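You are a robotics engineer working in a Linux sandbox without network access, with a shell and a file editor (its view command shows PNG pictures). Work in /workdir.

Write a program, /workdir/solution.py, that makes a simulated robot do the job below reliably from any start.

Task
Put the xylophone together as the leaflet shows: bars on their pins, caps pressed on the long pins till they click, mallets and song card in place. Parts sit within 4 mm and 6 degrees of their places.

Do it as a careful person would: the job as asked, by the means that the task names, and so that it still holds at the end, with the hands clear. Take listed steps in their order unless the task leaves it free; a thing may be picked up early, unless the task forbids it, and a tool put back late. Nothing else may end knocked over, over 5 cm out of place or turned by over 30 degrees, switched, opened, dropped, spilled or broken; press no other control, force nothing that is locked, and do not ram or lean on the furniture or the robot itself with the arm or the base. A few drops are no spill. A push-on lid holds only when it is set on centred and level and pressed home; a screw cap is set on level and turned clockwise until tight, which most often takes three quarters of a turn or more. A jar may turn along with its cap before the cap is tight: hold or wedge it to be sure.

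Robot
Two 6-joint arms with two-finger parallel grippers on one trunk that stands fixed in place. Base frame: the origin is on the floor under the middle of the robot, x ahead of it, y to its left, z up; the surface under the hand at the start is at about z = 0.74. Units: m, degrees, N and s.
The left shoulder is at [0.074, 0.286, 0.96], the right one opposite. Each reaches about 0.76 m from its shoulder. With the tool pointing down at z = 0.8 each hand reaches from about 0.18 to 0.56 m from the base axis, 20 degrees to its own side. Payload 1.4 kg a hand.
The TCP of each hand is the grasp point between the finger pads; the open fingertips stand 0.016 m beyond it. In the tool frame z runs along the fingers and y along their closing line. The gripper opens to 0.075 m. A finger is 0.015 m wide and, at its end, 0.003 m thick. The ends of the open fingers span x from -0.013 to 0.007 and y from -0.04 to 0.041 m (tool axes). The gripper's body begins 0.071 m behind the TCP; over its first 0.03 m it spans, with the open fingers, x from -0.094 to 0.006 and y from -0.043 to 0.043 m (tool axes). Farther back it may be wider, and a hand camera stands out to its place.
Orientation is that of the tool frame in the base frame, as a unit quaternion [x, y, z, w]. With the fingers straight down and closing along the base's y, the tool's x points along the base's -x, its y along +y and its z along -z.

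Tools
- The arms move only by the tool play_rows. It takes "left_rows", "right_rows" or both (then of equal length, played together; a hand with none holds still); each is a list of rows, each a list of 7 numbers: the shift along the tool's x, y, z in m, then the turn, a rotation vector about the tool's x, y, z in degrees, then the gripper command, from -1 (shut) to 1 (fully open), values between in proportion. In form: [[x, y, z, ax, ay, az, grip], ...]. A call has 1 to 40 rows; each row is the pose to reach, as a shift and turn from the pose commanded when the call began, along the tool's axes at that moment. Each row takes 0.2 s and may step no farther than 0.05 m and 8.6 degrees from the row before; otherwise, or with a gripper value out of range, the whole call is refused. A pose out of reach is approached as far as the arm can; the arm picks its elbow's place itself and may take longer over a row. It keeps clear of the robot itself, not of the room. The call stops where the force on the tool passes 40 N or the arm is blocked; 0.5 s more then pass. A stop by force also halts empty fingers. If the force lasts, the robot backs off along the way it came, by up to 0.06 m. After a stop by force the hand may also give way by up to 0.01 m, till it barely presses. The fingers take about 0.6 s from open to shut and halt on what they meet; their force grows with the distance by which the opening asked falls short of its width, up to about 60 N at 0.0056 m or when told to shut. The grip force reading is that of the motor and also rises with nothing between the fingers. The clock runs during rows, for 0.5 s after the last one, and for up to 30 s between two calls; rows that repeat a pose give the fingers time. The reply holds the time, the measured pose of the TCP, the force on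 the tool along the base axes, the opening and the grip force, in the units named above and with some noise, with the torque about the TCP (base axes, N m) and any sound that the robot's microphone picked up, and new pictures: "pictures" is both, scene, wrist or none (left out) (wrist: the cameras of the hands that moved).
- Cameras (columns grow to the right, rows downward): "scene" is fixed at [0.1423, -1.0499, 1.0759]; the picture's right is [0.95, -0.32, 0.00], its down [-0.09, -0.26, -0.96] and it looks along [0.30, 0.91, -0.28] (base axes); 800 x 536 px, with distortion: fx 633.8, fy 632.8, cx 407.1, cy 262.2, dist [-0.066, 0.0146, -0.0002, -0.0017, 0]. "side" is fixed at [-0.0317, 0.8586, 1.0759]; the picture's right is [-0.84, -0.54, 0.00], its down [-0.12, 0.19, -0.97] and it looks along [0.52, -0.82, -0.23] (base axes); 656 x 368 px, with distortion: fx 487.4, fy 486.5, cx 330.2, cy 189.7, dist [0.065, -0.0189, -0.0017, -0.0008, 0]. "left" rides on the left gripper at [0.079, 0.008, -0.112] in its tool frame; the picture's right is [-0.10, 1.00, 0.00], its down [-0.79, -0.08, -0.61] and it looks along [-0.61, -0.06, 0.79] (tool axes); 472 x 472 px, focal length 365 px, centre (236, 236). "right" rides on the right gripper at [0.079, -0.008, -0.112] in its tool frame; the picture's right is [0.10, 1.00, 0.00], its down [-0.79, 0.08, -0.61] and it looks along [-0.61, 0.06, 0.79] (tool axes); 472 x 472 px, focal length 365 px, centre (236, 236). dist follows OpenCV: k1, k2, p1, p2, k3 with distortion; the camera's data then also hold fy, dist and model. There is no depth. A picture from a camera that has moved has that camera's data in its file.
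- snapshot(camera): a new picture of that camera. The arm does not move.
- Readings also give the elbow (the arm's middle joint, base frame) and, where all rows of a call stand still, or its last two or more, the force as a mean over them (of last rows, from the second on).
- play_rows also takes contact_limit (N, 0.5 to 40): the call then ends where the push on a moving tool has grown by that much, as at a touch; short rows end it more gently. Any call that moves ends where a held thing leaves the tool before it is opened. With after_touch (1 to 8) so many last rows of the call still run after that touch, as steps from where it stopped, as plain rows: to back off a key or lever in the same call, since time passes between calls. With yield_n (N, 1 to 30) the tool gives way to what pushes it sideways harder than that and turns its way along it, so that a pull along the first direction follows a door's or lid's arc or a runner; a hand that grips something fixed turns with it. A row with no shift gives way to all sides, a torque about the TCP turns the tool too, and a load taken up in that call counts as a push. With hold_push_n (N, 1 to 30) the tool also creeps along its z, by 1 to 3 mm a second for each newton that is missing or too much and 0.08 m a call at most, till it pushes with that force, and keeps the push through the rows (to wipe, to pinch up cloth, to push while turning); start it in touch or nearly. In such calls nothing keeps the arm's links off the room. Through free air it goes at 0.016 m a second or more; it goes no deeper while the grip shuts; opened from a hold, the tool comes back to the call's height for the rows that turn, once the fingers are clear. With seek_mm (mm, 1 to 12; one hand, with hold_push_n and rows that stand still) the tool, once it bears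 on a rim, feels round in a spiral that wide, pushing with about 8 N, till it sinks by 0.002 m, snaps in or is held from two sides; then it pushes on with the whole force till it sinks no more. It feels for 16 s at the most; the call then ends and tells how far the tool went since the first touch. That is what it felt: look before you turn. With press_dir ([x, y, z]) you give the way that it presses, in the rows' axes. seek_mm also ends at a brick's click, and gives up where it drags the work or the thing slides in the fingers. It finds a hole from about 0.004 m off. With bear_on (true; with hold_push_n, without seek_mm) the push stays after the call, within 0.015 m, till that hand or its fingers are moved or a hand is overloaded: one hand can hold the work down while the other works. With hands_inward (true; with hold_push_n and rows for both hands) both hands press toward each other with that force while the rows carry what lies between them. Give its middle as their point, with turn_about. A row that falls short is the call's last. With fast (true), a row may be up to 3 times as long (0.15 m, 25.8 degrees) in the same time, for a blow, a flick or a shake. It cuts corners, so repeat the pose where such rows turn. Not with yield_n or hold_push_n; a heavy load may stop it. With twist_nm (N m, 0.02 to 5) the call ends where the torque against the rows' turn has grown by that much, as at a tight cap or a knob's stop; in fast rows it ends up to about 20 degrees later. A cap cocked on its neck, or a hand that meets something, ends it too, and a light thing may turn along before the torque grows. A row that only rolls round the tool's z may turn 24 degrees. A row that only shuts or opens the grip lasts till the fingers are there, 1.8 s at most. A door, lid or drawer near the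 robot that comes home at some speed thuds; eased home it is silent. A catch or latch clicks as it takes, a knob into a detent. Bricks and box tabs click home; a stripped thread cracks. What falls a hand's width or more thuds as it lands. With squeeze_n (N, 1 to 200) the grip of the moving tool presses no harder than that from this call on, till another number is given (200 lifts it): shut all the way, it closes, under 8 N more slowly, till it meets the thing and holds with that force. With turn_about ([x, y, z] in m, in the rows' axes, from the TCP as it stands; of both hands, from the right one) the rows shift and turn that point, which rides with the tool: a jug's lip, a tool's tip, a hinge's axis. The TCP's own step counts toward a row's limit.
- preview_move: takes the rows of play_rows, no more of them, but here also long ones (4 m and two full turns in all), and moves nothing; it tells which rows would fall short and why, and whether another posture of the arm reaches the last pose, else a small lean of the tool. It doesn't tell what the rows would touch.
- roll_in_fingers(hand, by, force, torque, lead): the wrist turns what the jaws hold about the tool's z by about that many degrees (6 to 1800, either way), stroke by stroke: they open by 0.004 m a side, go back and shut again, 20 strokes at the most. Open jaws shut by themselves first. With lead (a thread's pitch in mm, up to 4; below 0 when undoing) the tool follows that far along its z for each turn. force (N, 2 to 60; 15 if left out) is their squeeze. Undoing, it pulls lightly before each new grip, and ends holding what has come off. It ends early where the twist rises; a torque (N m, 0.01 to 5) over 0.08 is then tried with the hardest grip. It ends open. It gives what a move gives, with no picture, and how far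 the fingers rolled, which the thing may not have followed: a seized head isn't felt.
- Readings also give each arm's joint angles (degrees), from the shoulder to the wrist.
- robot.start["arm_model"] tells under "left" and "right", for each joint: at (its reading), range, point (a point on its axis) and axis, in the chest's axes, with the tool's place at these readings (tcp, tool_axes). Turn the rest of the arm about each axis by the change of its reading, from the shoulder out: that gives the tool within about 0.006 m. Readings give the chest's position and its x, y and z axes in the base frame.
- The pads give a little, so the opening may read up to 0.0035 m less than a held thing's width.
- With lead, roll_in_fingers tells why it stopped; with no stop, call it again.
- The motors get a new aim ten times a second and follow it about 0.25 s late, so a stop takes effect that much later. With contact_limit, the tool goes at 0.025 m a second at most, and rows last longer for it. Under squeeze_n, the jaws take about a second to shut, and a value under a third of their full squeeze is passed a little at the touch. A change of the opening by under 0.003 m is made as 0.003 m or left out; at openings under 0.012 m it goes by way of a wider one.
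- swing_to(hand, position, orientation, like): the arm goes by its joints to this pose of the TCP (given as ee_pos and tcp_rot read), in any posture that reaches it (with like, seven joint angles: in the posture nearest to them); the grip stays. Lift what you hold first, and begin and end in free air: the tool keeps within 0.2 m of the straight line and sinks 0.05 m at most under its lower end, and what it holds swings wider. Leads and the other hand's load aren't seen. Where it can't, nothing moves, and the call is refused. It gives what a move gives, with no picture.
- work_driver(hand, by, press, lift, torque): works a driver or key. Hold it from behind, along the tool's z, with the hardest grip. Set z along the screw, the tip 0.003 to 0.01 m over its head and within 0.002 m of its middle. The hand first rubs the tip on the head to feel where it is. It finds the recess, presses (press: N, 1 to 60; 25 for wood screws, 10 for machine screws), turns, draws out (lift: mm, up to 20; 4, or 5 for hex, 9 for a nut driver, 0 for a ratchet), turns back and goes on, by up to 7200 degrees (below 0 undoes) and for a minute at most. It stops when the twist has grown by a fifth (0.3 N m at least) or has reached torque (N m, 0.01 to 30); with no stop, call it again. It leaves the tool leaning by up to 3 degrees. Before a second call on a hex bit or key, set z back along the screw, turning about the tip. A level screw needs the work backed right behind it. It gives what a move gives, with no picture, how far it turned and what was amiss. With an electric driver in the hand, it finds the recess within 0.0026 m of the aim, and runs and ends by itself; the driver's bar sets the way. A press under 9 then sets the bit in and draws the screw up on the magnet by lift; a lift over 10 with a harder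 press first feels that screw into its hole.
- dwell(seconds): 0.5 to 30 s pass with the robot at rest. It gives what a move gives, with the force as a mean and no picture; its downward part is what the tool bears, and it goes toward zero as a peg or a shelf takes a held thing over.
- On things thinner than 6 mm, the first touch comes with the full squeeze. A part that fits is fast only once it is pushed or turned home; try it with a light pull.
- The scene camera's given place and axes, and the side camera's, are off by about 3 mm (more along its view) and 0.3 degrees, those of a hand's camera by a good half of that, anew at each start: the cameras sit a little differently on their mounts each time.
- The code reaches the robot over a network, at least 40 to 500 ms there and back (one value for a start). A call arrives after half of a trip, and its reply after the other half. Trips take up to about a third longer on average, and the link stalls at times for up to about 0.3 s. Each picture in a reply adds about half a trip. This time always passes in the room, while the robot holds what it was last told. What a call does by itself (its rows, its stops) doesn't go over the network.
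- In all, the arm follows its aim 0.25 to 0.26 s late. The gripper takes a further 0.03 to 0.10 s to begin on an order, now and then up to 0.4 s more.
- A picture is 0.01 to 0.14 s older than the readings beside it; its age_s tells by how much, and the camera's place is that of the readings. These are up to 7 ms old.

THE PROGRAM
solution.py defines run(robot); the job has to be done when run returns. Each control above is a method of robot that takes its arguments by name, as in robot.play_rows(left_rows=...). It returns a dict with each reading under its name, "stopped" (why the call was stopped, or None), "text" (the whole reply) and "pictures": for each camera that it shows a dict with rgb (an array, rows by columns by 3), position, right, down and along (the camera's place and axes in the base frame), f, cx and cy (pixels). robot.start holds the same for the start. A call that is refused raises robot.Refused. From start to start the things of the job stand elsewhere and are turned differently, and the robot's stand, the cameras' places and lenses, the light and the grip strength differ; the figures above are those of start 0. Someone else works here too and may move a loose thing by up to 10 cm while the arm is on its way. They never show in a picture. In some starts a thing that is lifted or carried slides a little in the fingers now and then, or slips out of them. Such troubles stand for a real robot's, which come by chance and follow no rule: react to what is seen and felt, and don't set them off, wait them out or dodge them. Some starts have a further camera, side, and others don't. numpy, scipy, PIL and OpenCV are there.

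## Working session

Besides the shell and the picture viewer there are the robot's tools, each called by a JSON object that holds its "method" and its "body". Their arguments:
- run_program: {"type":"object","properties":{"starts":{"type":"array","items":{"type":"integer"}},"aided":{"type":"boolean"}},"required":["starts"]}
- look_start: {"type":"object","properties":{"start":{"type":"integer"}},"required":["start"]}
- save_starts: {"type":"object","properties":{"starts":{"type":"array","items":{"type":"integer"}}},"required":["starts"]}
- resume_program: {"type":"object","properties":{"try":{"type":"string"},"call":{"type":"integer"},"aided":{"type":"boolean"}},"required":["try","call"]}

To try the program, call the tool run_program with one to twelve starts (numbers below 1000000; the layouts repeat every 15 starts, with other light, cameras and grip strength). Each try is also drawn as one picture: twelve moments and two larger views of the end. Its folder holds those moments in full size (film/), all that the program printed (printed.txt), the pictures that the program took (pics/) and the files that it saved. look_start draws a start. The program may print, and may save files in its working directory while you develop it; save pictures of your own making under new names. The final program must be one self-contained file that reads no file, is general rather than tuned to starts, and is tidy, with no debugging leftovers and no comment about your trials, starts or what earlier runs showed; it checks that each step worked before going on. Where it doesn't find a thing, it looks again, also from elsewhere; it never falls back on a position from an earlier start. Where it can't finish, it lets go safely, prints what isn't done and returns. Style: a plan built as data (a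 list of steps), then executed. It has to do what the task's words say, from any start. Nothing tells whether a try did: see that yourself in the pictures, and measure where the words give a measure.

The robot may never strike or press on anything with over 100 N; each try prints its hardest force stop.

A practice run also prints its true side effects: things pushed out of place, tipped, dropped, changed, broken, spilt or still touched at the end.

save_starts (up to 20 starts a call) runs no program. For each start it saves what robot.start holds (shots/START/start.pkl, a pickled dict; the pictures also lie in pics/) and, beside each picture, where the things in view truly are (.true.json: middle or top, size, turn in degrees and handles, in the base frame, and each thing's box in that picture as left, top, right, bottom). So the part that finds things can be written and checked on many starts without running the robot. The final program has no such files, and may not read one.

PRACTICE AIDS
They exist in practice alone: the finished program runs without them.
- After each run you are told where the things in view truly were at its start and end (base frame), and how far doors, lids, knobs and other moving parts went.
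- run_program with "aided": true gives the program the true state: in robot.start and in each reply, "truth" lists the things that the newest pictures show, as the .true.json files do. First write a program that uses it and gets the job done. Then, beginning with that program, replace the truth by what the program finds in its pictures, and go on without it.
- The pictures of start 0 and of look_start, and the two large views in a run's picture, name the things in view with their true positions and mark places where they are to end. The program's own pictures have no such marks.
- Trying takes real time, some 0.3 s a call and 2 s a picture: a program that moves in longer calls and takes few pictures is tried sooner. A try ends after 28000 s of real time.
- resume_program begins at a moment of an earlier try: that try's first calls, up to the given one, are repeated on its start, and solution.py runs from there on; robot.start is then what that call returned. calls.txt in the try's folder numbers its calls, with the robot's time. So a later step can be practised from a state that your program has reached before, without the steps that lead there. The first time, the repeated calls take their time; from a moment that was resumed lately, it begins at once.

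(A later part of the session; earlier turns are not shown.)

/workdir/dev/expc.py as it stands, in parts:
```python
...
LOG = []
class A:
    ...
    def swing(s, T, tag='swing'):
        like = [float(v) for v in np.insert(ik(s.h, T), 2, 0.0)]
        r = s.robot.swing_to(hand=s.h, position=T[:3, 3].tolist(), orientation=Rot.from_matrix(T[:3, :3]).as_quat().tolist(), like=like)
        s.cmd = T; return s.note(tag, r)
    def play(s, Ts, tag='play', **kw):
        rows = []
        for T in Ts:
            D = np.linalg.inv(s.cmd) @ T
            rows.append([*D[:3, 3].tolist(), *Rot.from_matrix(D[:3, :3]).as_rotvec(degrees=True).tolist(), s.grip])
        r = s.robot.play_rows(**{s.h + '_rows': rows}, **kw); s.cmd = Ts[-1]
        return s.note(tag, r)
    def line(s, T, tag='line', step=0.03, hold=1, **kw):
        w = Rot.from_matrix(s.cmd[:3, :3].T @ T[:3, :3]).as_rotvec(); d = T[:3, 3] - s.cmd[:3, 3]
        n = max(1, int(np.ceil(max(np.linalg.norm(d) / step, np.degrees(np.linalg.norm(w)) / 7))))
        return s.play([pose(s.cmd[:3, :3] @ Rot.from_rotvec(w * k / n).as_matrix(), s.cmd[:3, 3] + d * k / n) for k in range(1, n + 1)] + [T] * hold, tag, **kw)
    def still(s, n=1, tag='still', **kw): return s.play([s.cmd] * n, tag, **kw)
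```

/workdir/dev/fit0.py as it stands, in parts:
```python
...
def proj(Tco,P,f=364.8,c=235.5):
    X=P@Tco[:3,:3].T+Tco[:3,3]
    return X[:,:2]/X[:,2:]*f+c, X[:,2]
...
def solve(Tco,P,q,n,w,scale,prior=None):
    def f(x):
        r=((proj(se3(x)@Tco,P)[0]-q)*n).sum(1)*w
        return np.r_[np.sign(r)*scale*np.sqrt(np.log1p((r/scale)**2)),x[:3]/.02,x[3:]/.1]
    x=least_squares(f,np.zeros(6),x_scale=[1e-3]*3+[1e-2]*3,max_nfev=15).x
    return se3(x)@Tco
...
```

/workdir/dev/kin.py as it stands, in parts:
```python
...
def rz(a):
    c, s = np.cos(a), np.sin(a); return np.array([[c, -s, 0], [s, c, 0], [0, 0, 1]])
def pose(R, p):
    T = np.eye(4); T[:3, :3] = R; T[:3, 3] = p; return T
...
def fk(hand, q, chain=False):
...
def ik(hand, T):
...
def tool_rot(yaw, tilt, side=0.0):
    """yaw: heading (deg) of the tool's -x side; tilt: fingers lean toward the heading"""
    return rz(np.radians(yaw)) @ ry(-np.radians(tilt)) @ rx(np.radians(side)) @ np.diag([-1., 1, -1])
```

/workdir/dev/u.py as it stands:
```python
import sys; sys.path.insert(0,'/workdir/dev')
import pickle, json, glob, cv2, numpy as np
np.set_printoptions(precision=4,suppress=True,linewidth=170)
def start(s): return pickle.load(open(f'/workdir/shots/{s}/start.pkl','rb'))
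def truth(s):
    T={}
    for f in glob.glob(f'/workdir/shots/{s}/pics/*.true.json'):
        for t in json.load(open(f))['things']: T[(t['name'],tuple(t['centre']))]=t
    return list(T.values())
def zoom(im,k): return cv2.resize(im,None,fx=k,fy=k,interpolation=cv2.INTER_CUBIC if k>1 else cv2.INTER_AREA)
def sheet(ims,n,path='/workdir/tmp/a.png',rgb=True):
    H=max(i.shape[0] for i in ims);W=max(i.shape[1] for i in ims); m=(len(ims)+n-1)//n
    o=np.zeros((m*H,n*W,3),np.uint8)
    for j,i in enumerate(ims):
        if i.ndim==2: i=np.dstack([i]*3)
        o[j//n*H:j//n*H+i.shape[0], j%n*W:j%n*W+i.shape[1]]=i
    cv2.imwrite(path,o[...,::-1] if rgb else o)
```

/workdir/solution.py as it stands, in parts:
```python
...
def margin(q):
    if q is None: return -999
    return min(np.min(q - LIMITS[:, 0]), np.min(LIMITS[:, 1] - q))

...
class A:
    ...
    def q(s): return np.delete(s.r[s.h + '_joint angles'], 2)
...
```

```bash
cd /workdir
cat > dev/exp3.py <<'EOF'
KP = np.array([80, 80, 80, 10, 10, 10.])
def jac(h, q):
    T, p, a = fk(h, q, True); return np.r_[np.cross(a, T[:3, 3] - p).T, a.T]
def run(robot):
    LOG.append(('start', robot.start))
    try: go(robot)
    finally: pickle.dump(LOG, open('log.pkl', 'wb'))
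def go(robot):
    fr = [t for t in robot.start['truth'] if 'frame' in t['name']][0]
    c = np.array(fr['centre']); F = pose(rz(np.radians(fr['yaw'])), [c[0], c[1], .74])
    R_, L_ = A(robot, 'right'), A(robot, 'left')
    R_.swing(pose(tool_rot(-30, 0), [0.27, -0.45, 0.98]))
    a = L_
    T0 = pose(tool_rot(0, 10), [0.42, 0.08, 0.85])
    a.swing(T0); a.still(2)
    q0 = ik(a.h, T0)
    for gi, g in enumerate([[0, 1, 0, 0, 0, 0], [0, 0, .8, 0, 0, 0], [0, 0, 0, .7, 0, 0], [.35, 0, 0, 0, .7, .7]]):
        for v in list(np.arange(0.2, 2.3, 0.2)) + list(np.arange(2.0, -2.1, -0.2)) + [-1.6, -1.2, -0.8, -0.4, 0]:
            a.play([fk(a.h, q0 + v * np.array(g))] * 2, 'stair%d' % gi)
    # grip the near rail and drag
    p = (F @ [-0.08, -0.024, 0.04, 1])[:3]; R = tool_rot(fr['yaw'], 20)
    a.grip = 0.2
    a.line(pose(R, p + [0, 0, 0.06]), 'over'); a.still(1, 'over', pictures='wrist')
    a.line(pose(R, p), 'down', step=0.01)
    a.line(pose(R, a.cmd[:3, 3] + p - a.T()[:3, 3]), 'down', step=0.01)
    a.grip = -1; a.still(4, 'shut', pictures='wrist')
    P0 = a.T()
    for k in range(1, 9):
        T = pose(P0[:3, :3], P0[:3, 3] + np.array([-0.012, -0.004, 0]) * k); q = ik(a.h, T)
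        f = np.array([-6., -2, 0]); m = np.cross((F @ [0, 0, 0, 1])[:3] - P0[:3, 3], f) * [0, 0, 1]
        a.line(fk(a.h, q + np.degrees(jac(a.h, q).T @ np.r_[f, m] / KP)), 'drag', step=0.005)
        print((a.T()[:3, 3] - T[:3, 3]).round(4), Rot.from_matrix(a.T()[:3, :3] @ T[:3, :3].T).as_rotvec(degrees=True).round(1), a.r['left_ft_force'], a.r['left_opening'])
    a.line(a.T(), 'relax', step=0.01); a.still(1, 'held', pictures='both')
    P0 = a.T(); q = ik(a.h, P0)
    for f in (3, 6, 9, 12, 15, 20, 10, 0):
        a.line(fk(a.h, q + np.degrees(jac(a.h, q).T @ np.r_[0, 0, -f, 0, 0, 0] / KP)), 'press', step=0.005, hold=3)
        print(f, (a.T()[:3, 3] - P0[:3, 3]).round(4), Rot.from_matrix(a.T()[:3, :3] @ P0[:3, :3].T).as_rotvec(degrees=True).round(1), a.r['left_ft_force'], a.r['left_ft_torque'])
    a.grip = 0.2; a.still(3, 'open')
    a.line(pose(a.cmd[:3, :3], a.cmd[:3, 3] + [0, 0, 0.12]), 'up')
EOF
cat dev/kin.py dev/expc.py dev/exp3.py > solution.py
```

```text
(no output)
```

{"method": "run_program", "body": {"starts": [14,7,5], "aided": true}}

```text
start 14: the program ran to its end; ended at 251 s after 176 calls; force stops 0; side effects: none; picture: runs/004_start14/film.png
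truly, at the start (base frame, m): xylophone frame middle [0.53, 0.0, 0.769], turned -90.0 degrees; xylophone bar middle [0.497, 0.55, 0.745], turned -90.0 degrees; xylophone bar middle [0.594, -0.576, 0.745], turned -65.0 degrees; xylophone bar middle [0.579, 0.245, 0.745], turned -81.0 degrees; xylophone bar middle [0.659, -0.348, 0.745], turned 45.0 degrees; xylophone bar middle [0.588, 0.341, 0.745], turned 51.0 degrees; xylophone bar middle [0.508, -0.32, 0.745], turned -62.0 degrees; xylophone bar middle [0.444, 0.258, 0.745], turned -45.0 degrees; xylophone bar middle [0.32, -0.182, 0.745], turned -116.0 degrees; xylophone mallet middle [0.388, -0.333, 0.748], turned 154.0 degrees; xylophone mallet middle [0.553, -0.565, 0.748], turned -152.0 degrees; song card middle [0.487, 0.449, 0.781], turned 8.0 degrees; pin cap middle [0.28, 0.363, 0.747], turned -102.0 degrees; pin cap middle [0.421, 0.373, 0.747], turned -121.0 degrees; pin cap middle [0.284, 0.095, 0.747], turned -163.0 degrees; pin cap middle [0.722, 0.362, 0.747], turned 138.0 degrees
truly, at the end (base frame, m): xylophone frame middle [0.441, -0.028, 0.769], turned -90.0 degrees; xylophone bar middle [0.497, 0.55, 0.745], turned -90.0 degrees; xylophone bar middle [0.594, -0.576, 0.745], turned -65.0 degrees; xylophone bar middle [0.579, 0.245, 0.745], turned -81.0 degrees; xylophone bar middle [0.659, -0.348, 0.745], turned 45.0 degrees; xylophone bar middle [0.588, 0.341, 0.745], turned 51.0 degrees; xylophone bar middle [0.508, -0.32, 0.745], turned -62.0 degrees; xylophone bar middle [0.444, 0.258, 0.745], turned -45.0 degrees; xylophone bar middle [0.302, -0.199, 0.745], turned -140.0 degrees; xylophone mallet middle [0.388, -0.333, 0.748], turned 154.0 degrees; xylophone mallet middle [0.553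, -0.565, 0.748], turned -152.0 degrees; song card middle [0.487, 0.449, 0.781], turned 8.0 degrees; pin cap middle [0.421, 0.373, 0.747], turned -121.0 degrees; pin cap middle [0.284, 0.095, 0.747], turned -163.0 degrees; pin cap middle [0.722, 0.362, 0.747], turned 138.0 degrees; pin cap middle [0.505, -0.417, 0.747], turned -106.0 degrees
[0.0031 0.0001 0.    ] [-0.4  0.4 -0.2] [12.5, 1.0, 1.7] 0.0139
[ 0.0031  0.0009 -0.0002] [-0.5  0.5 -0.1] [12.2, 0.1, 1.1] 0.0139
[ 0.0027  0.0015 -0.0002] [-0.6  0.6 -0. ] [11.5, 0.8, 1.8] 0.0139
[ 0.0038  0.0019 -0.0005] [-0.4  0.6 -0. ] [10.3, -0.1, 1.0] 0.0139
[ 0.0042  0.0023 -0.0006] [-0.3  0.6 -0. ] [11.7, 0.5, 2.3] 0.0139
[ 0.004   0.0022 -0.0006] [-0.3  0.7 -0.1] [10.4, 1.7, 1.8] 0.0139
[ 0.0028  0.0016 -0.001 ] [-0.   0.6 -0.1] [10.1, 1.0, 1.3] 0.0139
[ 0.0034  0.0017 -0.0011] [ 0.2  0.6 -0.2] [10.9, 2.2, 0.9] 0.0139
3 [ 0.      0.0005 -0.0004] [0.2 0.  0.2] [-2.3, 0.8, 2.4] [-0.03, 0.03, 0.02]
6 [ 0.      0.001  -0.0008] [0.2 0.1 0.1] [-1.7, 0.6, 5.5] [-0.03, 0.04, 0.01]
9 [-0.0001  0.0014 -0.001 ] [0.2 0.1 0.1] [-2.2, 1.8, 8.9] [-0.08, 0.02, 0.0]
12 [-0.0006  0.0013 -0.0013] [0.3 0.2 0.1] [-1.6, 1.4, 11.1] [-0.11, 0.0, -0.01]
15 [-0.0009  0.0016 -0.0019] [0.4 0.3 0.1] [-2.7, 0.4, 13.7] [-0.09, -0.03, 0.0]
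20 [-0.0017  0.0021 -0.0024] [0.6 0.5 0.1] [-3.1, 2.9, 18.3] [-0.24, -0.15, 0.04]
10 [-0.0005  0.0013 -0.0012] [0.4 0.3 0.3] [-4.0, 2.5, 8.2] [-0.21, -0.19, 0.1]
0 [ 0.0007  0.0007 -0.0001] [0.1 0.1 0.3] [-1.9, 1.4, -0.5] [-0.14, -0.23, 0.07]

start 7: the program ran to its end; ended at 193 s after 176 calls; force stops 0; side effects: none; picture: runs/004_start7/film.png
truly, at the start (base frame, m): xylophone frame middle [0.534, 0.081, 0.769], turned -91.0 degrees; xylophone bar middle [0.344, 0.34, 0.745], turned 81.0 degrees; xylophone bar middle [0.31, -0.354, 0.745], turned -2.0 degrees; xylophone bar middle [0.592, 0.297, 0.745], turned -86.0 degrees; xylophone bar middle [0.507, -0.177, 0.745], turned -52.0 degrees; xylophone bar middle [0.641, 0.644, 0.745], turned -106.0 degrees; xylophone bar middle [0.726, -0.443, 0.745], turned -121.0 degrees; xylophone bar middle [0.516, 0.42, 0.745], turned -107.0 degrees; xylophone bar middle [0.461, -0.264, 0.745], turned 90.0 degrees; xylophone mallet middle [0.487, -0.314, 0.748], turned 7.0 degrees; xylophone mallet middle [0.488, -0.215, 0.754], turned -143.0 degrees; song card middle [0.515, 0.539, 0.781], turned 21.0 degrees; pin cap middle [0.375, 0.217, 0.747], turned 120.0 degrees; pin cap middle [0.404, 0.514, 0.747], turned -123.0 degrees; pin cap middle [0.64, 0.562, 0.747], turned -136.0 degrees; pin cap middle [0.361, 0.453, 0.747], turned 41.0 degrees
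truly, at the end (base frame, m): xylophone frame middle [0.444, 0.055, 0.769], turned -91.0 degrees; xylophone bar middle [0.344, 0.34, 0.745], turned 81.0 degrees; xylophone bar middle [0.31, -0.354, 0.745], turned -2.0 degrees; xylophone bar middle [0.592, 0.297, 0.745], turned -86.0 degrees; xylophone bar middle [0.507, -0.177, 0.745], turned -52.0 degrees; xylophone bar middle [0.641, 0.644, 0.745], turned -106.0 degrees; xylophone bar middle [0.726, -0.443, 0.745], turned -121.0 degrees; xylophone bar middle [0.516, 0.42, 0.745], turned -107.0 degrees; xylophone bar middle [0.461, -0.264, 0.745], turned 90.0 degrees; xylophone mallet middle [0.487, -0.314, 0.748], turned 7.0 degrees; xylophone mallet middle [0.488, -0.215, 0.754], turned -143.0 degrees; song card middle [0.515, 0.539, 0.781], turned 21.0 degrees; pin cap middle [0.32, 0.214, 0.747], turned 104.0 degrees; pin cap middle [0.404, 0.514, 0.747], turned -123.0 degrees; pin cap middle [0.64, 0.562, 0.747], turned -136.0 degrees; pin cap middle [0.361, 0.453, 0.747], turned 41.0 degrees
[ 0.0025 -0.0009  0.0003] [-0.7  0.3  0. ] [10.9, 0.9, 1.6] 0.0139
[0.0028 0.     0.    ] [-0.7  0.6 -0. ] [11.4, 0.7, 1.4] 0.0139
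[ 0.0022  0.0005 -0.0006] [-0.7  0.6 -0. ] [11.5, 1.7, 1.8] 0.0139
[ 0.0024  0.001  -0.0007] [-0.6  0.7 -0. ] [10.5, 2.6, 1.6] 0.0139
[ 0.0014  0.0008 -0.0011] [-0.3  0.8 -0.1] [11.4, 2.1, 1.4] 0.0139
[ 0.002   0.0012 -0.0014] [-0.3  0.9 -0.2] [11.0, 2.3, 0.8] 0.0139
[ 0.0012  0.0012 -0.0019] [-0.3  0.9 -0.2] [10.1, 1.7, 1.7] 0.0139
[ 0.0017  0.0014 -0.0024] [-0.1  1.  -0.2] [10.5, 2.4, 0.5] 0.0139
3 [ 0.0001  0.0004 -0.0003] [0.1 0.1 0.1] [-0.9, 1.0, 2.1] [-0.07, -0.02, 0.01]
6 [-0.0003  0.0005 -0.0008] [ 0.2  0.2 -0. ] [-1.3, 0.7, 4.8] [-0.12, 0.0, -0.04]
9 [-0.0004  0.0008 -0.0012] [ 0.2  0.2 -0. ] [-1.1, 0.5, 8.2] [-0.12, 0.06, -0.04]
12 [-0.0006  0.0016 -0.0015] [0.2 0.3 0.1] [-1.2, 0.0, 10.6] [-0.02, -0.02, 0.02]
15 [-0.001   0.0018 -0.0019] [0.3 0.4 0.1] [0.0, -0.1, 13.4] [-0.02, 0.03, 0.04]
20 [-0.0012  0.0022 -0.0025] [0.4 0.4 0.1] [1.1, -1.1, 17.2] [0.01, 0.13, 0.01]
10 [-0.0006  0.0011 -0.0013] [0.3 0.2 0.1] [-3.0, 0.5, 9.7] [-0.18, -0.22, 0.05]
0 [0.0003 0.0006 0.    ] [0.1 0.1 0.1] [-3.5, 2.5, 0.0] [-0.14, -0.32, 0.04]

start 5: the program ran to its end; ended at 194 s after 176 calls; force stops 0; side effects: none; picture: runs/004_start5/film.png
truly, at the start (base frame, m): xylophone frame middle [0.523, 0.059, 0.769], turned -90.0 degrees; xylophone bar middle [0.433, 0.474, 0.745], turned 162.0 degrees; xylophone bar middle [0.516, -0.54, 0.745], turned 150.0 degrees; xylophone bar middle [0.497, 0.27, 0.745], turned -93.0 degrees; xylophone bar middle [0.328, -0.413, 0.745], turned 171.0 degrees; xylophone bar middle [0.583, 0.407, 0.745], turned 72.0 degrees; xylophone bar middle [0.652, -0.237, 0.745], turned 177.0 degrees; xylophone bar middle [0.577, 0.333, 0.745], turned -98.0 degrees; xylophone bar middle [0.478, -0.285, 0.745], turned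 135.0 degrees; xylophone mallet middle [0.403, -0.435, 0.748], turned -106.0 degrees; xylophone mallet middle [0.675, -0.333, 0.748], turned -173.0 degrees; song card middle [0.571, 0.544, 0.781], turned -12.0 degrees; pin cap middle [0.634, 0.289, 0.747], turned 171.0 degrees; pin cap middle [0.373, 0.279, 0.747], turned -101.0 degrees; pin cap middle [0.312, 0.208, 0.747], turned 145.0 degrees; pin cap middle [0.411, 0.352, 0.747], turned -95.0 degrees
truly, at the end (base frame, m): xylophone frame middle [0.436, 0.034, 0.769], turned -90.0 degrees; xylophone bar middle [0.433, 0.474, 0.745], turned 162.0 degrees; xylophone bar middle [0.516, -0.54, 0.745], turned 150.0 degrees; xylophone bar middle [0.497, 0.27, 0.745], turned -93.0 degrees; xylophone bar middle [0.328, -0.413, 0.745], turned 171.0 degrees; xylophone bar middle [0.583, 0.407, 0.745], turned 72.0 degrees; xylophone bar middle [0.652, -0.237, 0.745], turned 177.0 degrees; xylophone bar middle [0.577, 0.333, 0.745], turned -98.0 degrees; xylophone bar middle [0.478, -0.285, 0.745], turned 135.0 degrees; xylophone mallet middle [0.403, -0.435, 0.748], turned -106.0 degrees; xylophone mallet middle [0.675, -0.333, 0.748], turned -173.0 degrees; song card middle [0.571, 0.544, 0.781], turned -12.0 degrees; pin cap middle [0.634, 0.289, 0.747], turned 171.0 degrees; pin cap middle [0.373, 0.279, 0.747], turned -101.0 degrees; pin cap middle [0.309, 0.208, 0.747], turned 143.0 degrees; pin cap middle [0.411, 0.352, 0.747], turned -95.0 degrees
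[ 0.0061 -0.0001  0.0005] [-0.5 -0.2 -0.4] [11.4, 1.1, 1.0] 0.0139
[0.0043 0.0001 0.0005] [-0.5  0.1 -0.3] [9.8, 2.1, 0.7] 0.0139
[0.0049 0.0008 0.0003] [-0.4  0.2 -0.2] [10.4, 1.6, 1.1] 0.0139
[0.0055 0.0011 0.    ] [-0.4  0.2 -0.2] [11.3, 0.8, 2.7] 0.0139
[ 0.0051  0.0014 -0.0004] [-0.4  0.2 -0.1] [9.6, 2.3, 0.3] 0.0139
[ 0.004   0.0009 -0.0002] [-0.2  0.3 -0.1] [10.4, 1.9, 1.7] 0.0139
[ 0.0041  0.0009 -0.0005] [-0.1  0.4 -0.2] [10.2, 1.3, 0.9] 0.0139
[ 0.0045  0.0012 -0.0008] [-0.1  0.5 -0.3] [10.0, 2.0, 1.8] 0.0139
3 [ 0.      0.0004 -0.0004] [-0.1 -0.1  0.1] [-3.8, 1.7, 2.1] [-0.15, -0.13, 0.02]
6 [-0.0003  0.0005 -0.0011] [0.1 0.1 0.1] [-0.5, -0.1, 4.8] [-0.11, -0.01, 0.05]
9 [-0.0007  0.0005 -0.0016] [0.1 0.1 0.1] [-1.4, 1.0, 8.0] [-0.17, -0.03, 0.07]
12 [-0.0008  0.0008 -0.0017] [0.2 0.2 0.1] [1.1, 0.1, 11.4] [-0.09, 0.05, 0.07]
15 [-0.0012  0.0009 -0.0022] [0.3 0.3 0. ] [-2.3, 1.4, 12.3] [-0.2, -0.11, 0.06]
20 [-0.0018  0.0025 -0.0032] [0.3 0.5 0.2] [-1.8, 0.5, 17.6] [-0.12, -0.09, 0.03]
10 [-0.0006  0.0015 -0.0018] [0.1 0.3 0.2] [-3.9, 1.5, 8.2] [-0.23, -0.32, 0.08]
0 [ 0.0006  0.0005 -0.0001] [-0.1 -0.1  0.2] [-2.9, 1.3, 0.2] [-0.19, -0.39, 0.05]
```

```bash
cd /workdir; cat > tmp/t.py <<'EOF'
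import sys; sys.path.insert(0,'/workdir/dev')
from fit0 import *
np.set_printoptions(precision=2,suppress=True,linewidth=250,floatmode='fixed')
for s in (14,7,5):
  L=pickle.load(open(f'/workdir/runs/004_start{s}/log.pkl','rb'))
  print(s,L[1][1]['real']%10000,L[-1][1]['real']%10000,L[-1][1]['clock'])
  q0=ik('left',L[2][1]['cmd'])
  for g,js in enumerate([[1],[2],[3],[0,4,5]]):
    Q=np.array([ik('left',pose(Rot.from_quat(r['left_tcp_rot']).as_matrix(),r['left_ee_pos']))-q0 for t,r in L if t==f'stair{g}'])
    C=np.array([ik('left',r['cmd'])-q0 for t,r in L if t==f'stair{g}'])
    for j in js:
        if s==14: print('c',j,' '.join('%4d'%round(v*100) for v in C[:,j]))
        print('q',j,' '.join('%4d'%round(v*100) for v in Q[:,j]))
    print('   others ptp',np.ptp(Q,axis=0))
EOF
python3 tmp/t.py
```

```text
14 7695.593571186066 7982.99294924736 251.3
c 1   20   40   60   80  100  120  140  160  180  200  220  200  180  160  140  120  100   80   60   40   20    0  -20  -40  -60  -80 -100 -120 -140 -160 -180 -200 -160 -120  -80  -40    0
q 1  -87  -81  -57  -56  -18  -21   29   30   64   65   95   91   94   95   92   92   94   96   96  102   95   86   88   90   94   44   46   46    9   10    1  -38  -37  -36  -34  -34  -32
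   others ptp [0.23 1.89 0.66 0.62 0.38 0.40]
c 2   16   32   48   64   80   96  112  128  144  160  176  160  144  128  112   96   80   64   48   32   16    0  -16  -32  -48  -64  -80  -96 -112 -128 -144 -160 -128  -96  -64  -32    0
q 2   30   32   34   35   53   42   45   58   58  102  117  120  120  119  117  114  109  107   96   76   71   62   46   32    1   -9  -59  -51  -56 -107 -113 -139 -128 -139 -124 -128  -81
   others ptp [0.18 0.26 2.59 0.26 0.20 0.18]
c 3   14   28   42   56   70   84   98  112  126  140  154  140  126  112   98   84   70   56   42   28   14    0  -14  -28  -42  -56  -70  -84  -98 -112 -126 -140 -112  -84  -56  -28    0
q 3   -4   -7    6   14   -2   22   42   47   46  122  144  144  145  143  143  144  143  124  123  123  122  123  107   95    5    5    3    4    5    7  -27  -26  -22  -21  -22  -23  -27
   others ptp [0.20 0.30 0.35 1.73 0.15 0.18]
c 0    7   14   21   28   35   42   49   56   63   70   77   70   63   56   49   42   35   28   21   14    7    0   -7  -14  -21  -28  -35  -42  -49  -56  -63  -70  -56  -42  -28  -14    0
q 0    3    9   10   10   17   17   21   23   26   31   32   35   35   36   36   37   23   23   23   23   23   23    4    3   -3   -4   -9  -10  -13  -14  -29  -30  -30  -32  -32  -21  -10
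c 4   14   28   42   56   70   84   98  112  126  140  154  140  126  112   98   84   70   56   42   28   14    0  -14  -28  -42  -56  -70  -84  -98 -112 -126 -140 -112  -84  -56  -28    0
q 4  -32  -21  -21  -21  -20  -20   17   18   43   54   55   56   56   56   56   56   48   48   48   48   48   48   29   27    9    8  -10  -10  -23  -23  -43  -43  -43  -44  -43  -31  -24
c 5   14   28   42   56   70   84   98  112  126  140  154  140  126  112   98   84   70   56   42   28   14    0  -14  -28  -42  -56  -70  -84  -98 -112 -126 -140 -112  -84  -56  -28    0
q 5  -10   -4   -3   -3    3    3   17   30   54   69   82   85   85   85   85   86   85   85   85   85   85   85   56   33   16    4  -22  -23  -60  -61  -97  -98  -98 -100  -89  -78  -69
   others ptp [0.69 0.15 0.32 0.24 1.00 1.86]
7 7694.931992769241 7927.631090164185 192.6
q 1 -106 -104  -74  -70    1    4    2   37   40   39   93   94   94   86   88   88   88   89   77   77   78   80   81   83   70   71   71   44   45   14   16  -34  -33  -32  -31  -30  -20
   others ptp [0.24 2.00 0.56 0.45 0.18 0.27]
q 2   38   38   28   27   30   59   64   58   72   76  136  141  139  139  136  136  129  125  103   99   62   64   43   32   -4    0  -23  -36  -66  -91 -107 -131 -117 -133 -129 -122 -122
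   others ptp [0.09 0.26 2.74 0.31 0.19 0.22]
q 3   -3   -6   20   18   17   53   49   96   93  117  122  135  133  138  137  135  133  117  118  116  114   40   38   36   45   43  -10  -27  -14  -16  -15 -101 -103 -105  -98  -29  -34
   others ptp [0.19 0.31 0.33 2.44 0.20 0.20]
q 0    7    7   11   14   22   27   27   26   31   32   32   30   32   32   33   34   31   24   24   24   10   10    9    9    5    1    1   -1  -15  -20  -20  -36  -37  -37  -33  -21  -21
q 4  -46  -46  -36  -42    4   21   21   15   65   65   65   59   59   59   59   64   57   60   60   60   43   43   43   43   41    4    4    3  -32  -45  -45  -86  -86  -86  -85  -79  -79
q 5  -16  -16  -14  -21   29   33   33   32   56   57   57   56   58   58   59   60   59   52   52   52   51   51   50   50   34   22   22    8  -26  -53  -53  -88  -89  -90  -85  -85  -85
   others ptp [0.71 0.27 0.37 0.68 1.51 1.50]
5 7693.009235858917 7926.6220445632935 193.7
q 1  -92  -89  -65  -62  -45  -25  -18   29   49   79   87   88   89   90   86   77   79   80   73   80   81   79   79   71   72   72   64   28   26   23   -8   -8   -4   -3   -4   -3   -1
   others ptp [0.18 1.82 0.83 0.30 0.21 0.16]
q 2    7   15   22   22   29   51   93   87   90   99  141  143  144  138  138  131   82   77   75   45   40   34   15  -19  -25  -45  -75  -80  -85  -89 -114 -149 -152 -151 -136 -143  -89
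   others ptp [0.14 0.22 2.97 0.29 0.17 0.19]
q 3   14   11   20   19   19   27   24   27   67   56   56   52   75  102  102   99  102  101   90  108  109   91  108   88   87   45   43   45   45  -15  -18  -17  -14  -33  -28  -29  -25
   others ptp [0.15 0.25 0.39 1.42 0.25 0.17]
q 0    4    4    4    4   22   20   25   26   33   34   35   35   37   36   37   38   34   29   29   15   19   19    4    4    4   -2   -2  -20  -20  -20  -38  -42  -44  -35  -30  -27  -17
q 4  -23  -23  -23  -23   30   31   32   32   77   78   78   78   78   78   78   78   72   71   71   59   70   70   31   30   30   -4   -4  -40  -40  -40  -75  -86  -86  -75  -69  -69  -66
q 5   -8   -8   -8   -8    6   15   21   22   59   72   73   73   75   74   75   76   73   68   68   54   58   58   34   23   23   -3   -3  -42  -42  -42  -79  -83  -84  -76  -84  -81  -60
   others ptp [0.82 0.22 0.34 0.30 1.65 1.60]
```

```bash
cd /workdir
cat > tmp/t.py <<'EOF'
import sys; sys.path.insert(0,'/workdir/dev')
from fit0 import *
def pj(p,P):
    R=np.array([p['right'],p['down'],p['along']])
    return cv2.projectPoints((np.array(P,float).reshape(-1,3)-p['position'])@R.T,np.zeros(3),np.zeros(3),np.array([[p['f'],0,p['cx']-.5],[0,p['fy'],p['cy']-.5],[0,0,1]]),p['dist'])[0][:,0]
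def ray(p,uv):
    x=cv2.undistortPoints(np.array([[uv]],float),np.array([[p['f'],0,p['cx']-.5],[0,p['fy'],p['cy']-.5],[0,0,1]]),p['dist'])[0,0]
    return p['position'],np.array([p['right'],p['down'],p['along']]).T@[x[0],x[1],1]
def tri(obs):
    A=0;b=0
    for s,uv in obs:
        o,d=ray(start(s)['pictures']['scene'],uv); d=d/np.linalg.norm(d); M=np.eye(3)-np.outer(d,d); A=A+M;b=b+M@o
    return np.linalg.solve(A,b)
print('plate top left-front',tri([(2,(585,336)),(4,(549,296)),(12,(641,325)),(6,(376,436)),(8,(397,516))]))
print('plate bottom left-front',tri([(2,(584,395)),(4,(548,346)),(12,(641,382))]))
print('plate top right-front',tri([(0,(228,311)),(7,(311,415)),(1,(548,486))]))
def onz(s,uv,z=.74):
    o,d=ray(start(s)['pictures']['scene'],uv); return o+d*(z-o[2])/d[2]
print('table',[onz(1,u) for u in [(53,350),(153,57),(686,150),(662,468)]],[onz(14,u) for u in [(90,296),(218,33),(721,168),(667,475)]])
print('leaflet foot',[onz(1,u) for u in [(315,172),(494,202)]],[onz(14,u) for u in [(320,136),(478,181)]],[onz(11,u) for u in [(245,198),(431,129)]],[onz(3,u) for u in [(405,131),(565,248)]])
d=start(13); p=d['pictures']['scene']; T=pose(Rot.from_quat(d['left_tcp_rot']).as_matrix(),d['left_ee_pos']); k=3
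o=zoom(p['rgb'],k)
for y in (0.04,0):
  for x in np.arange(-.12,.121,.02):
    for z in np.arange(-.26,.021,.02):
        uv=(pj(p,(T@[x,y,z,1])[:3])[0]+.5)*k
        if y or (x>.03): cv2.circle(o,tuple(uv.astype(int).tolist()),3 if abs(x)<1e-6 or abs(z)<1e-6 else 2,(255,0,0) if y else (0,255,0),-1)
L=pickle.load(open('/workdir/runs/003_start9/log.pkl','rb'))
g=[r['pictures']['left']['rgb'] for t,r in L if t=='grip2']
L=pickle.load(open('/workdir/runs/004_start7/log.pkl','rb'))
g2=[r['pictures']['left']['rgb'] for t,r in L if t in('shut',)]
sheet([o[:944,1130:2200],np.vstack([np.hstack([g[1],g[3]]),np.hstack([g[6],g2[0]])])],2)
EOF
python3 tmp/t.py
```

```text
plate top left-front [0.1661 0.4313 0.857 ]
plate bottom left-front [0.1623 0.4334 0.7954]
plate top right-front [ 0.1269 -0.4342  0.8576]
table [array([0.1437, 0.7044, 0.74  ]), array([0.9469, 0.7218, 0.74  ]), array([ 0.9394, -0.6908,  0.74  ]), array([ 0.1504, -0.6884,  0.74  ])] [array([0.1484, 0.6826, 0.74  ]), array([0.9386, 0.6814, 0.74  ]), array([ 0.9383, -0.7055,  0.74  ]), array([ 0.1514, -0.7052,  0.74  ])]
leaflet foot [array([0.6968, 0.2157, 0.74  ]), array([ 0.7015, -0.2315,  0.74  ])] [array([0.7166, 0.3026, 0.74  ]), array([ 0.7135, -0.1186,  0.74  ])] [array([0.6811, 0.3649, 0.74  ]), array([ 0.7256, -0.0538,  0.74  ])] [array([0.7038, 0.3854, 0.74  ]), array([ 0.7018, -0.0348,  0.74  ])]
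```

View /workdir/tmp/a.png

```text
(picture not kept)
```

```bash
cd /workdir
cat > tmp/t.py <<'EOF'
import sys; sys.path.insert(0,'/workdir/dev')
from fit0 import *
def hulls(op):
    out=[]
    for s in (-1,1):
        h=op/2
        tip=[(x,s*(h+y),.016) for x in(-.006,.006) for y in (0,.003)]
        mid=[(x,s*(h+y),-.008) for x in(-.029,.006) for y in (0,.008)]
        top=[(x,s*(h+y),-.060) for x in(-.08,.006) for y in (0,.029)]
        out+= [np.array(tip+mid),np.array(mid+top)]
    out.append(np.array([(x,y,z) for x in(-.094,.007) for y in(-.05,.05) for z in (-.062,-.11)]))
    return out
ims=[]
L=pickle.load(open('/workdir/runs/003_start9/log.pkl','rb'))
G=[(r['pictures']['left']['rgb'],r['left_opening'],'left') for t,r in L if t=='grip2']
G=[G[1],G[4],G[6]]+[(start(s)['pictures'][h]['rgb'],.075,h) for s,h in[(3,'left'),(3,'right'),(6,'right')]]
for im,op,h in G:
    M=np.linalg.inv(np.load(f'/workdir/tmp/M_{h}.npy')); o=np.clip(im.astype(float)*1.5,0,255).astype(np.uint8)
    for H in hulls(op): cv2.polylines(o,[cv2.convexHull(np.round(proj(M,H)[0]).astype(np.int32))],True,(255,0,0),1)
    ims.append(o)
sheet(ims,3)
# survey set cover
rng=np.random.default_rng(0); M=np.load('/workdir/tmp/M_left.npy')
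mask=np.zeros((472,472),np.uint8)
for H in hulls(.004): cv2.fillConvexPoly(mask,cv2.convexHull(np.round(proj(np.linalg.inv(M),H)[0]).astype(np.int32)),1)
mask[340:]=1; mask=cv2.dilate(mask,np.ones((41,41)))
X,Y=np.meshgrid(np.arange(.19,.83,.02),np.arange(-.1,.73,.02)); P=np.c_[X.ravel(),Y.ravel(),np.full(X.size,.745)]
P=P[(np.hypot(P[:,0]-.07,P[:,1]-.29)<.8)&~((P[:,0]>.72)&(P[:,1]<.15))]
C=[]
while len(C)<2500:
    p=[round(rng.uniform(.2,.56),2),round(rng.uniform(0,.62),2),rng.choice([.92,.95,.98])]; hd=5*rng.integers(-26,27); tl=5*rng.integers(-2,5)
    T=pose(tool_rot(hd,tl),p); q=ik('left',T)
    if margin(q)<9 or q[2]<45: continue
    uv,z=proj(np.linalg.inv(T@M),P); ok=(uv.min(1)>25)&(uv.max(1)<447)&(z>0)
    ok[ok]&=mask[uv[ok,1].astype(int),uv[ok,0].astype(int)]==0
    d=np.linalg.norm(P-(T@M)[:3,3],axis=1); C.append((p,hd,tl,ok*np.clip((.62-d)/.2,0,1),q))
W=np.array([c[3] for c in C]); sel=[]
val=lambda s: (1-np.exp(-1.2*s)).mean(-1)
for k in range(10): sel.append(int(np.argmax(val(W[sel].sum(0)+W))))
for it in range(4):
    for k in range(10): sel[k]=int(np.argmax(val(W[sel].sum(0)-W[sel[k]]+W)))
s=W[sel].sum(0); print(np.percentile(s,[0,2,10,50]),P[s<.5][:,:2].round(2).tolist())
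for k in sorted(sel,key=lambda k:C[k][4][0]): print(C[k][:3],C[k][4].round())
EOF
python3 tmp/t.py
```

```text
[0.     0.298  0.872  1.9495] [[0.21, -0.1], [0.23, -0.1], [0.21, -0.08], [0.71, 0.02], [0.71, 0.04], [0.69, 0.06], [0.71, 0.06], [0.71, 0.08], [0.53, 0.16], [0.19, 0.24], [0.19, 0.26], [0.21, 0.26], [0.19, 0.28], [0.21, 0.28], [0.19, 0.3], [0.19, 0.32], [0.77, 0.32], [0.79, 0.32], [0.81, 0.32], [0.79, 0.34], [0.81, 0.34], [0.79, 0.54], [0.81, 0.54], [0.19, 0.68], [0.21, 0.68], [0.19, 0.7], [0.21, 0.7], [0.23, 0.7], [0.25, 0.7], [0.27, 0.7], [0.19, 0.72], [0.21, 0.72], [0.23, 0.72], [0.25, 0.72], [0.27, 0.72], [0.29, 0.72], [0.31, 0.72], [0.57, 0.72], [0.59, 0.72], [0.61, 0.72]]
([0.21, 0.48, np.float64(0.98)], np.int64(10), np.int64(0)) [-44.  -1. 105.  75.  90. -34.]
([0.41, 0.59, np.float64(0.95)], np.int64(-25), np.int64(15)) [-40.  42.  53.  79.  76. -64.]
([0.48, 0.53, np.float64(0.92)], np.int64(0), np.int64(20)) [-30.  40.  63.  59.  80. -28.]
([0.26, 0.43, np.float64(0.98)], np.int64(5), np.int64(0)) [-29.   1. 103.  75.  90. -24.]
([0.45, 0.41, np.float64(0.92)], np.int64(65), np.int64(20)) [-14.  24.  88.  55. 105.  49.]
([0.51, 0.36, np.float64(0.95)], np.int64(-15), np.int64(20)) [ -8.  33.  68.  60.  82. -22.]
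([0.33, 0.26, np.float64(0.92)], np.int64(-85), np.int64(20)) [  5.  -0. 117.  59.  70. -79.]
([0.52, 0.18, np.float64(0.92)], np.int64(-20), np.int64(20)) [14. 38. 67. 55. 88. -5.]
([0.46, 0.16, np.float64(0.95)], np.int64(-90), np.int64(15)) [ 19.  33.  67.  75.  76. -70.]
([0.2, 0.03, np.float64(0.92)], np.int64(20), np.int64(20)) [ 66.   8. 109.  62. 110.  85.]
```

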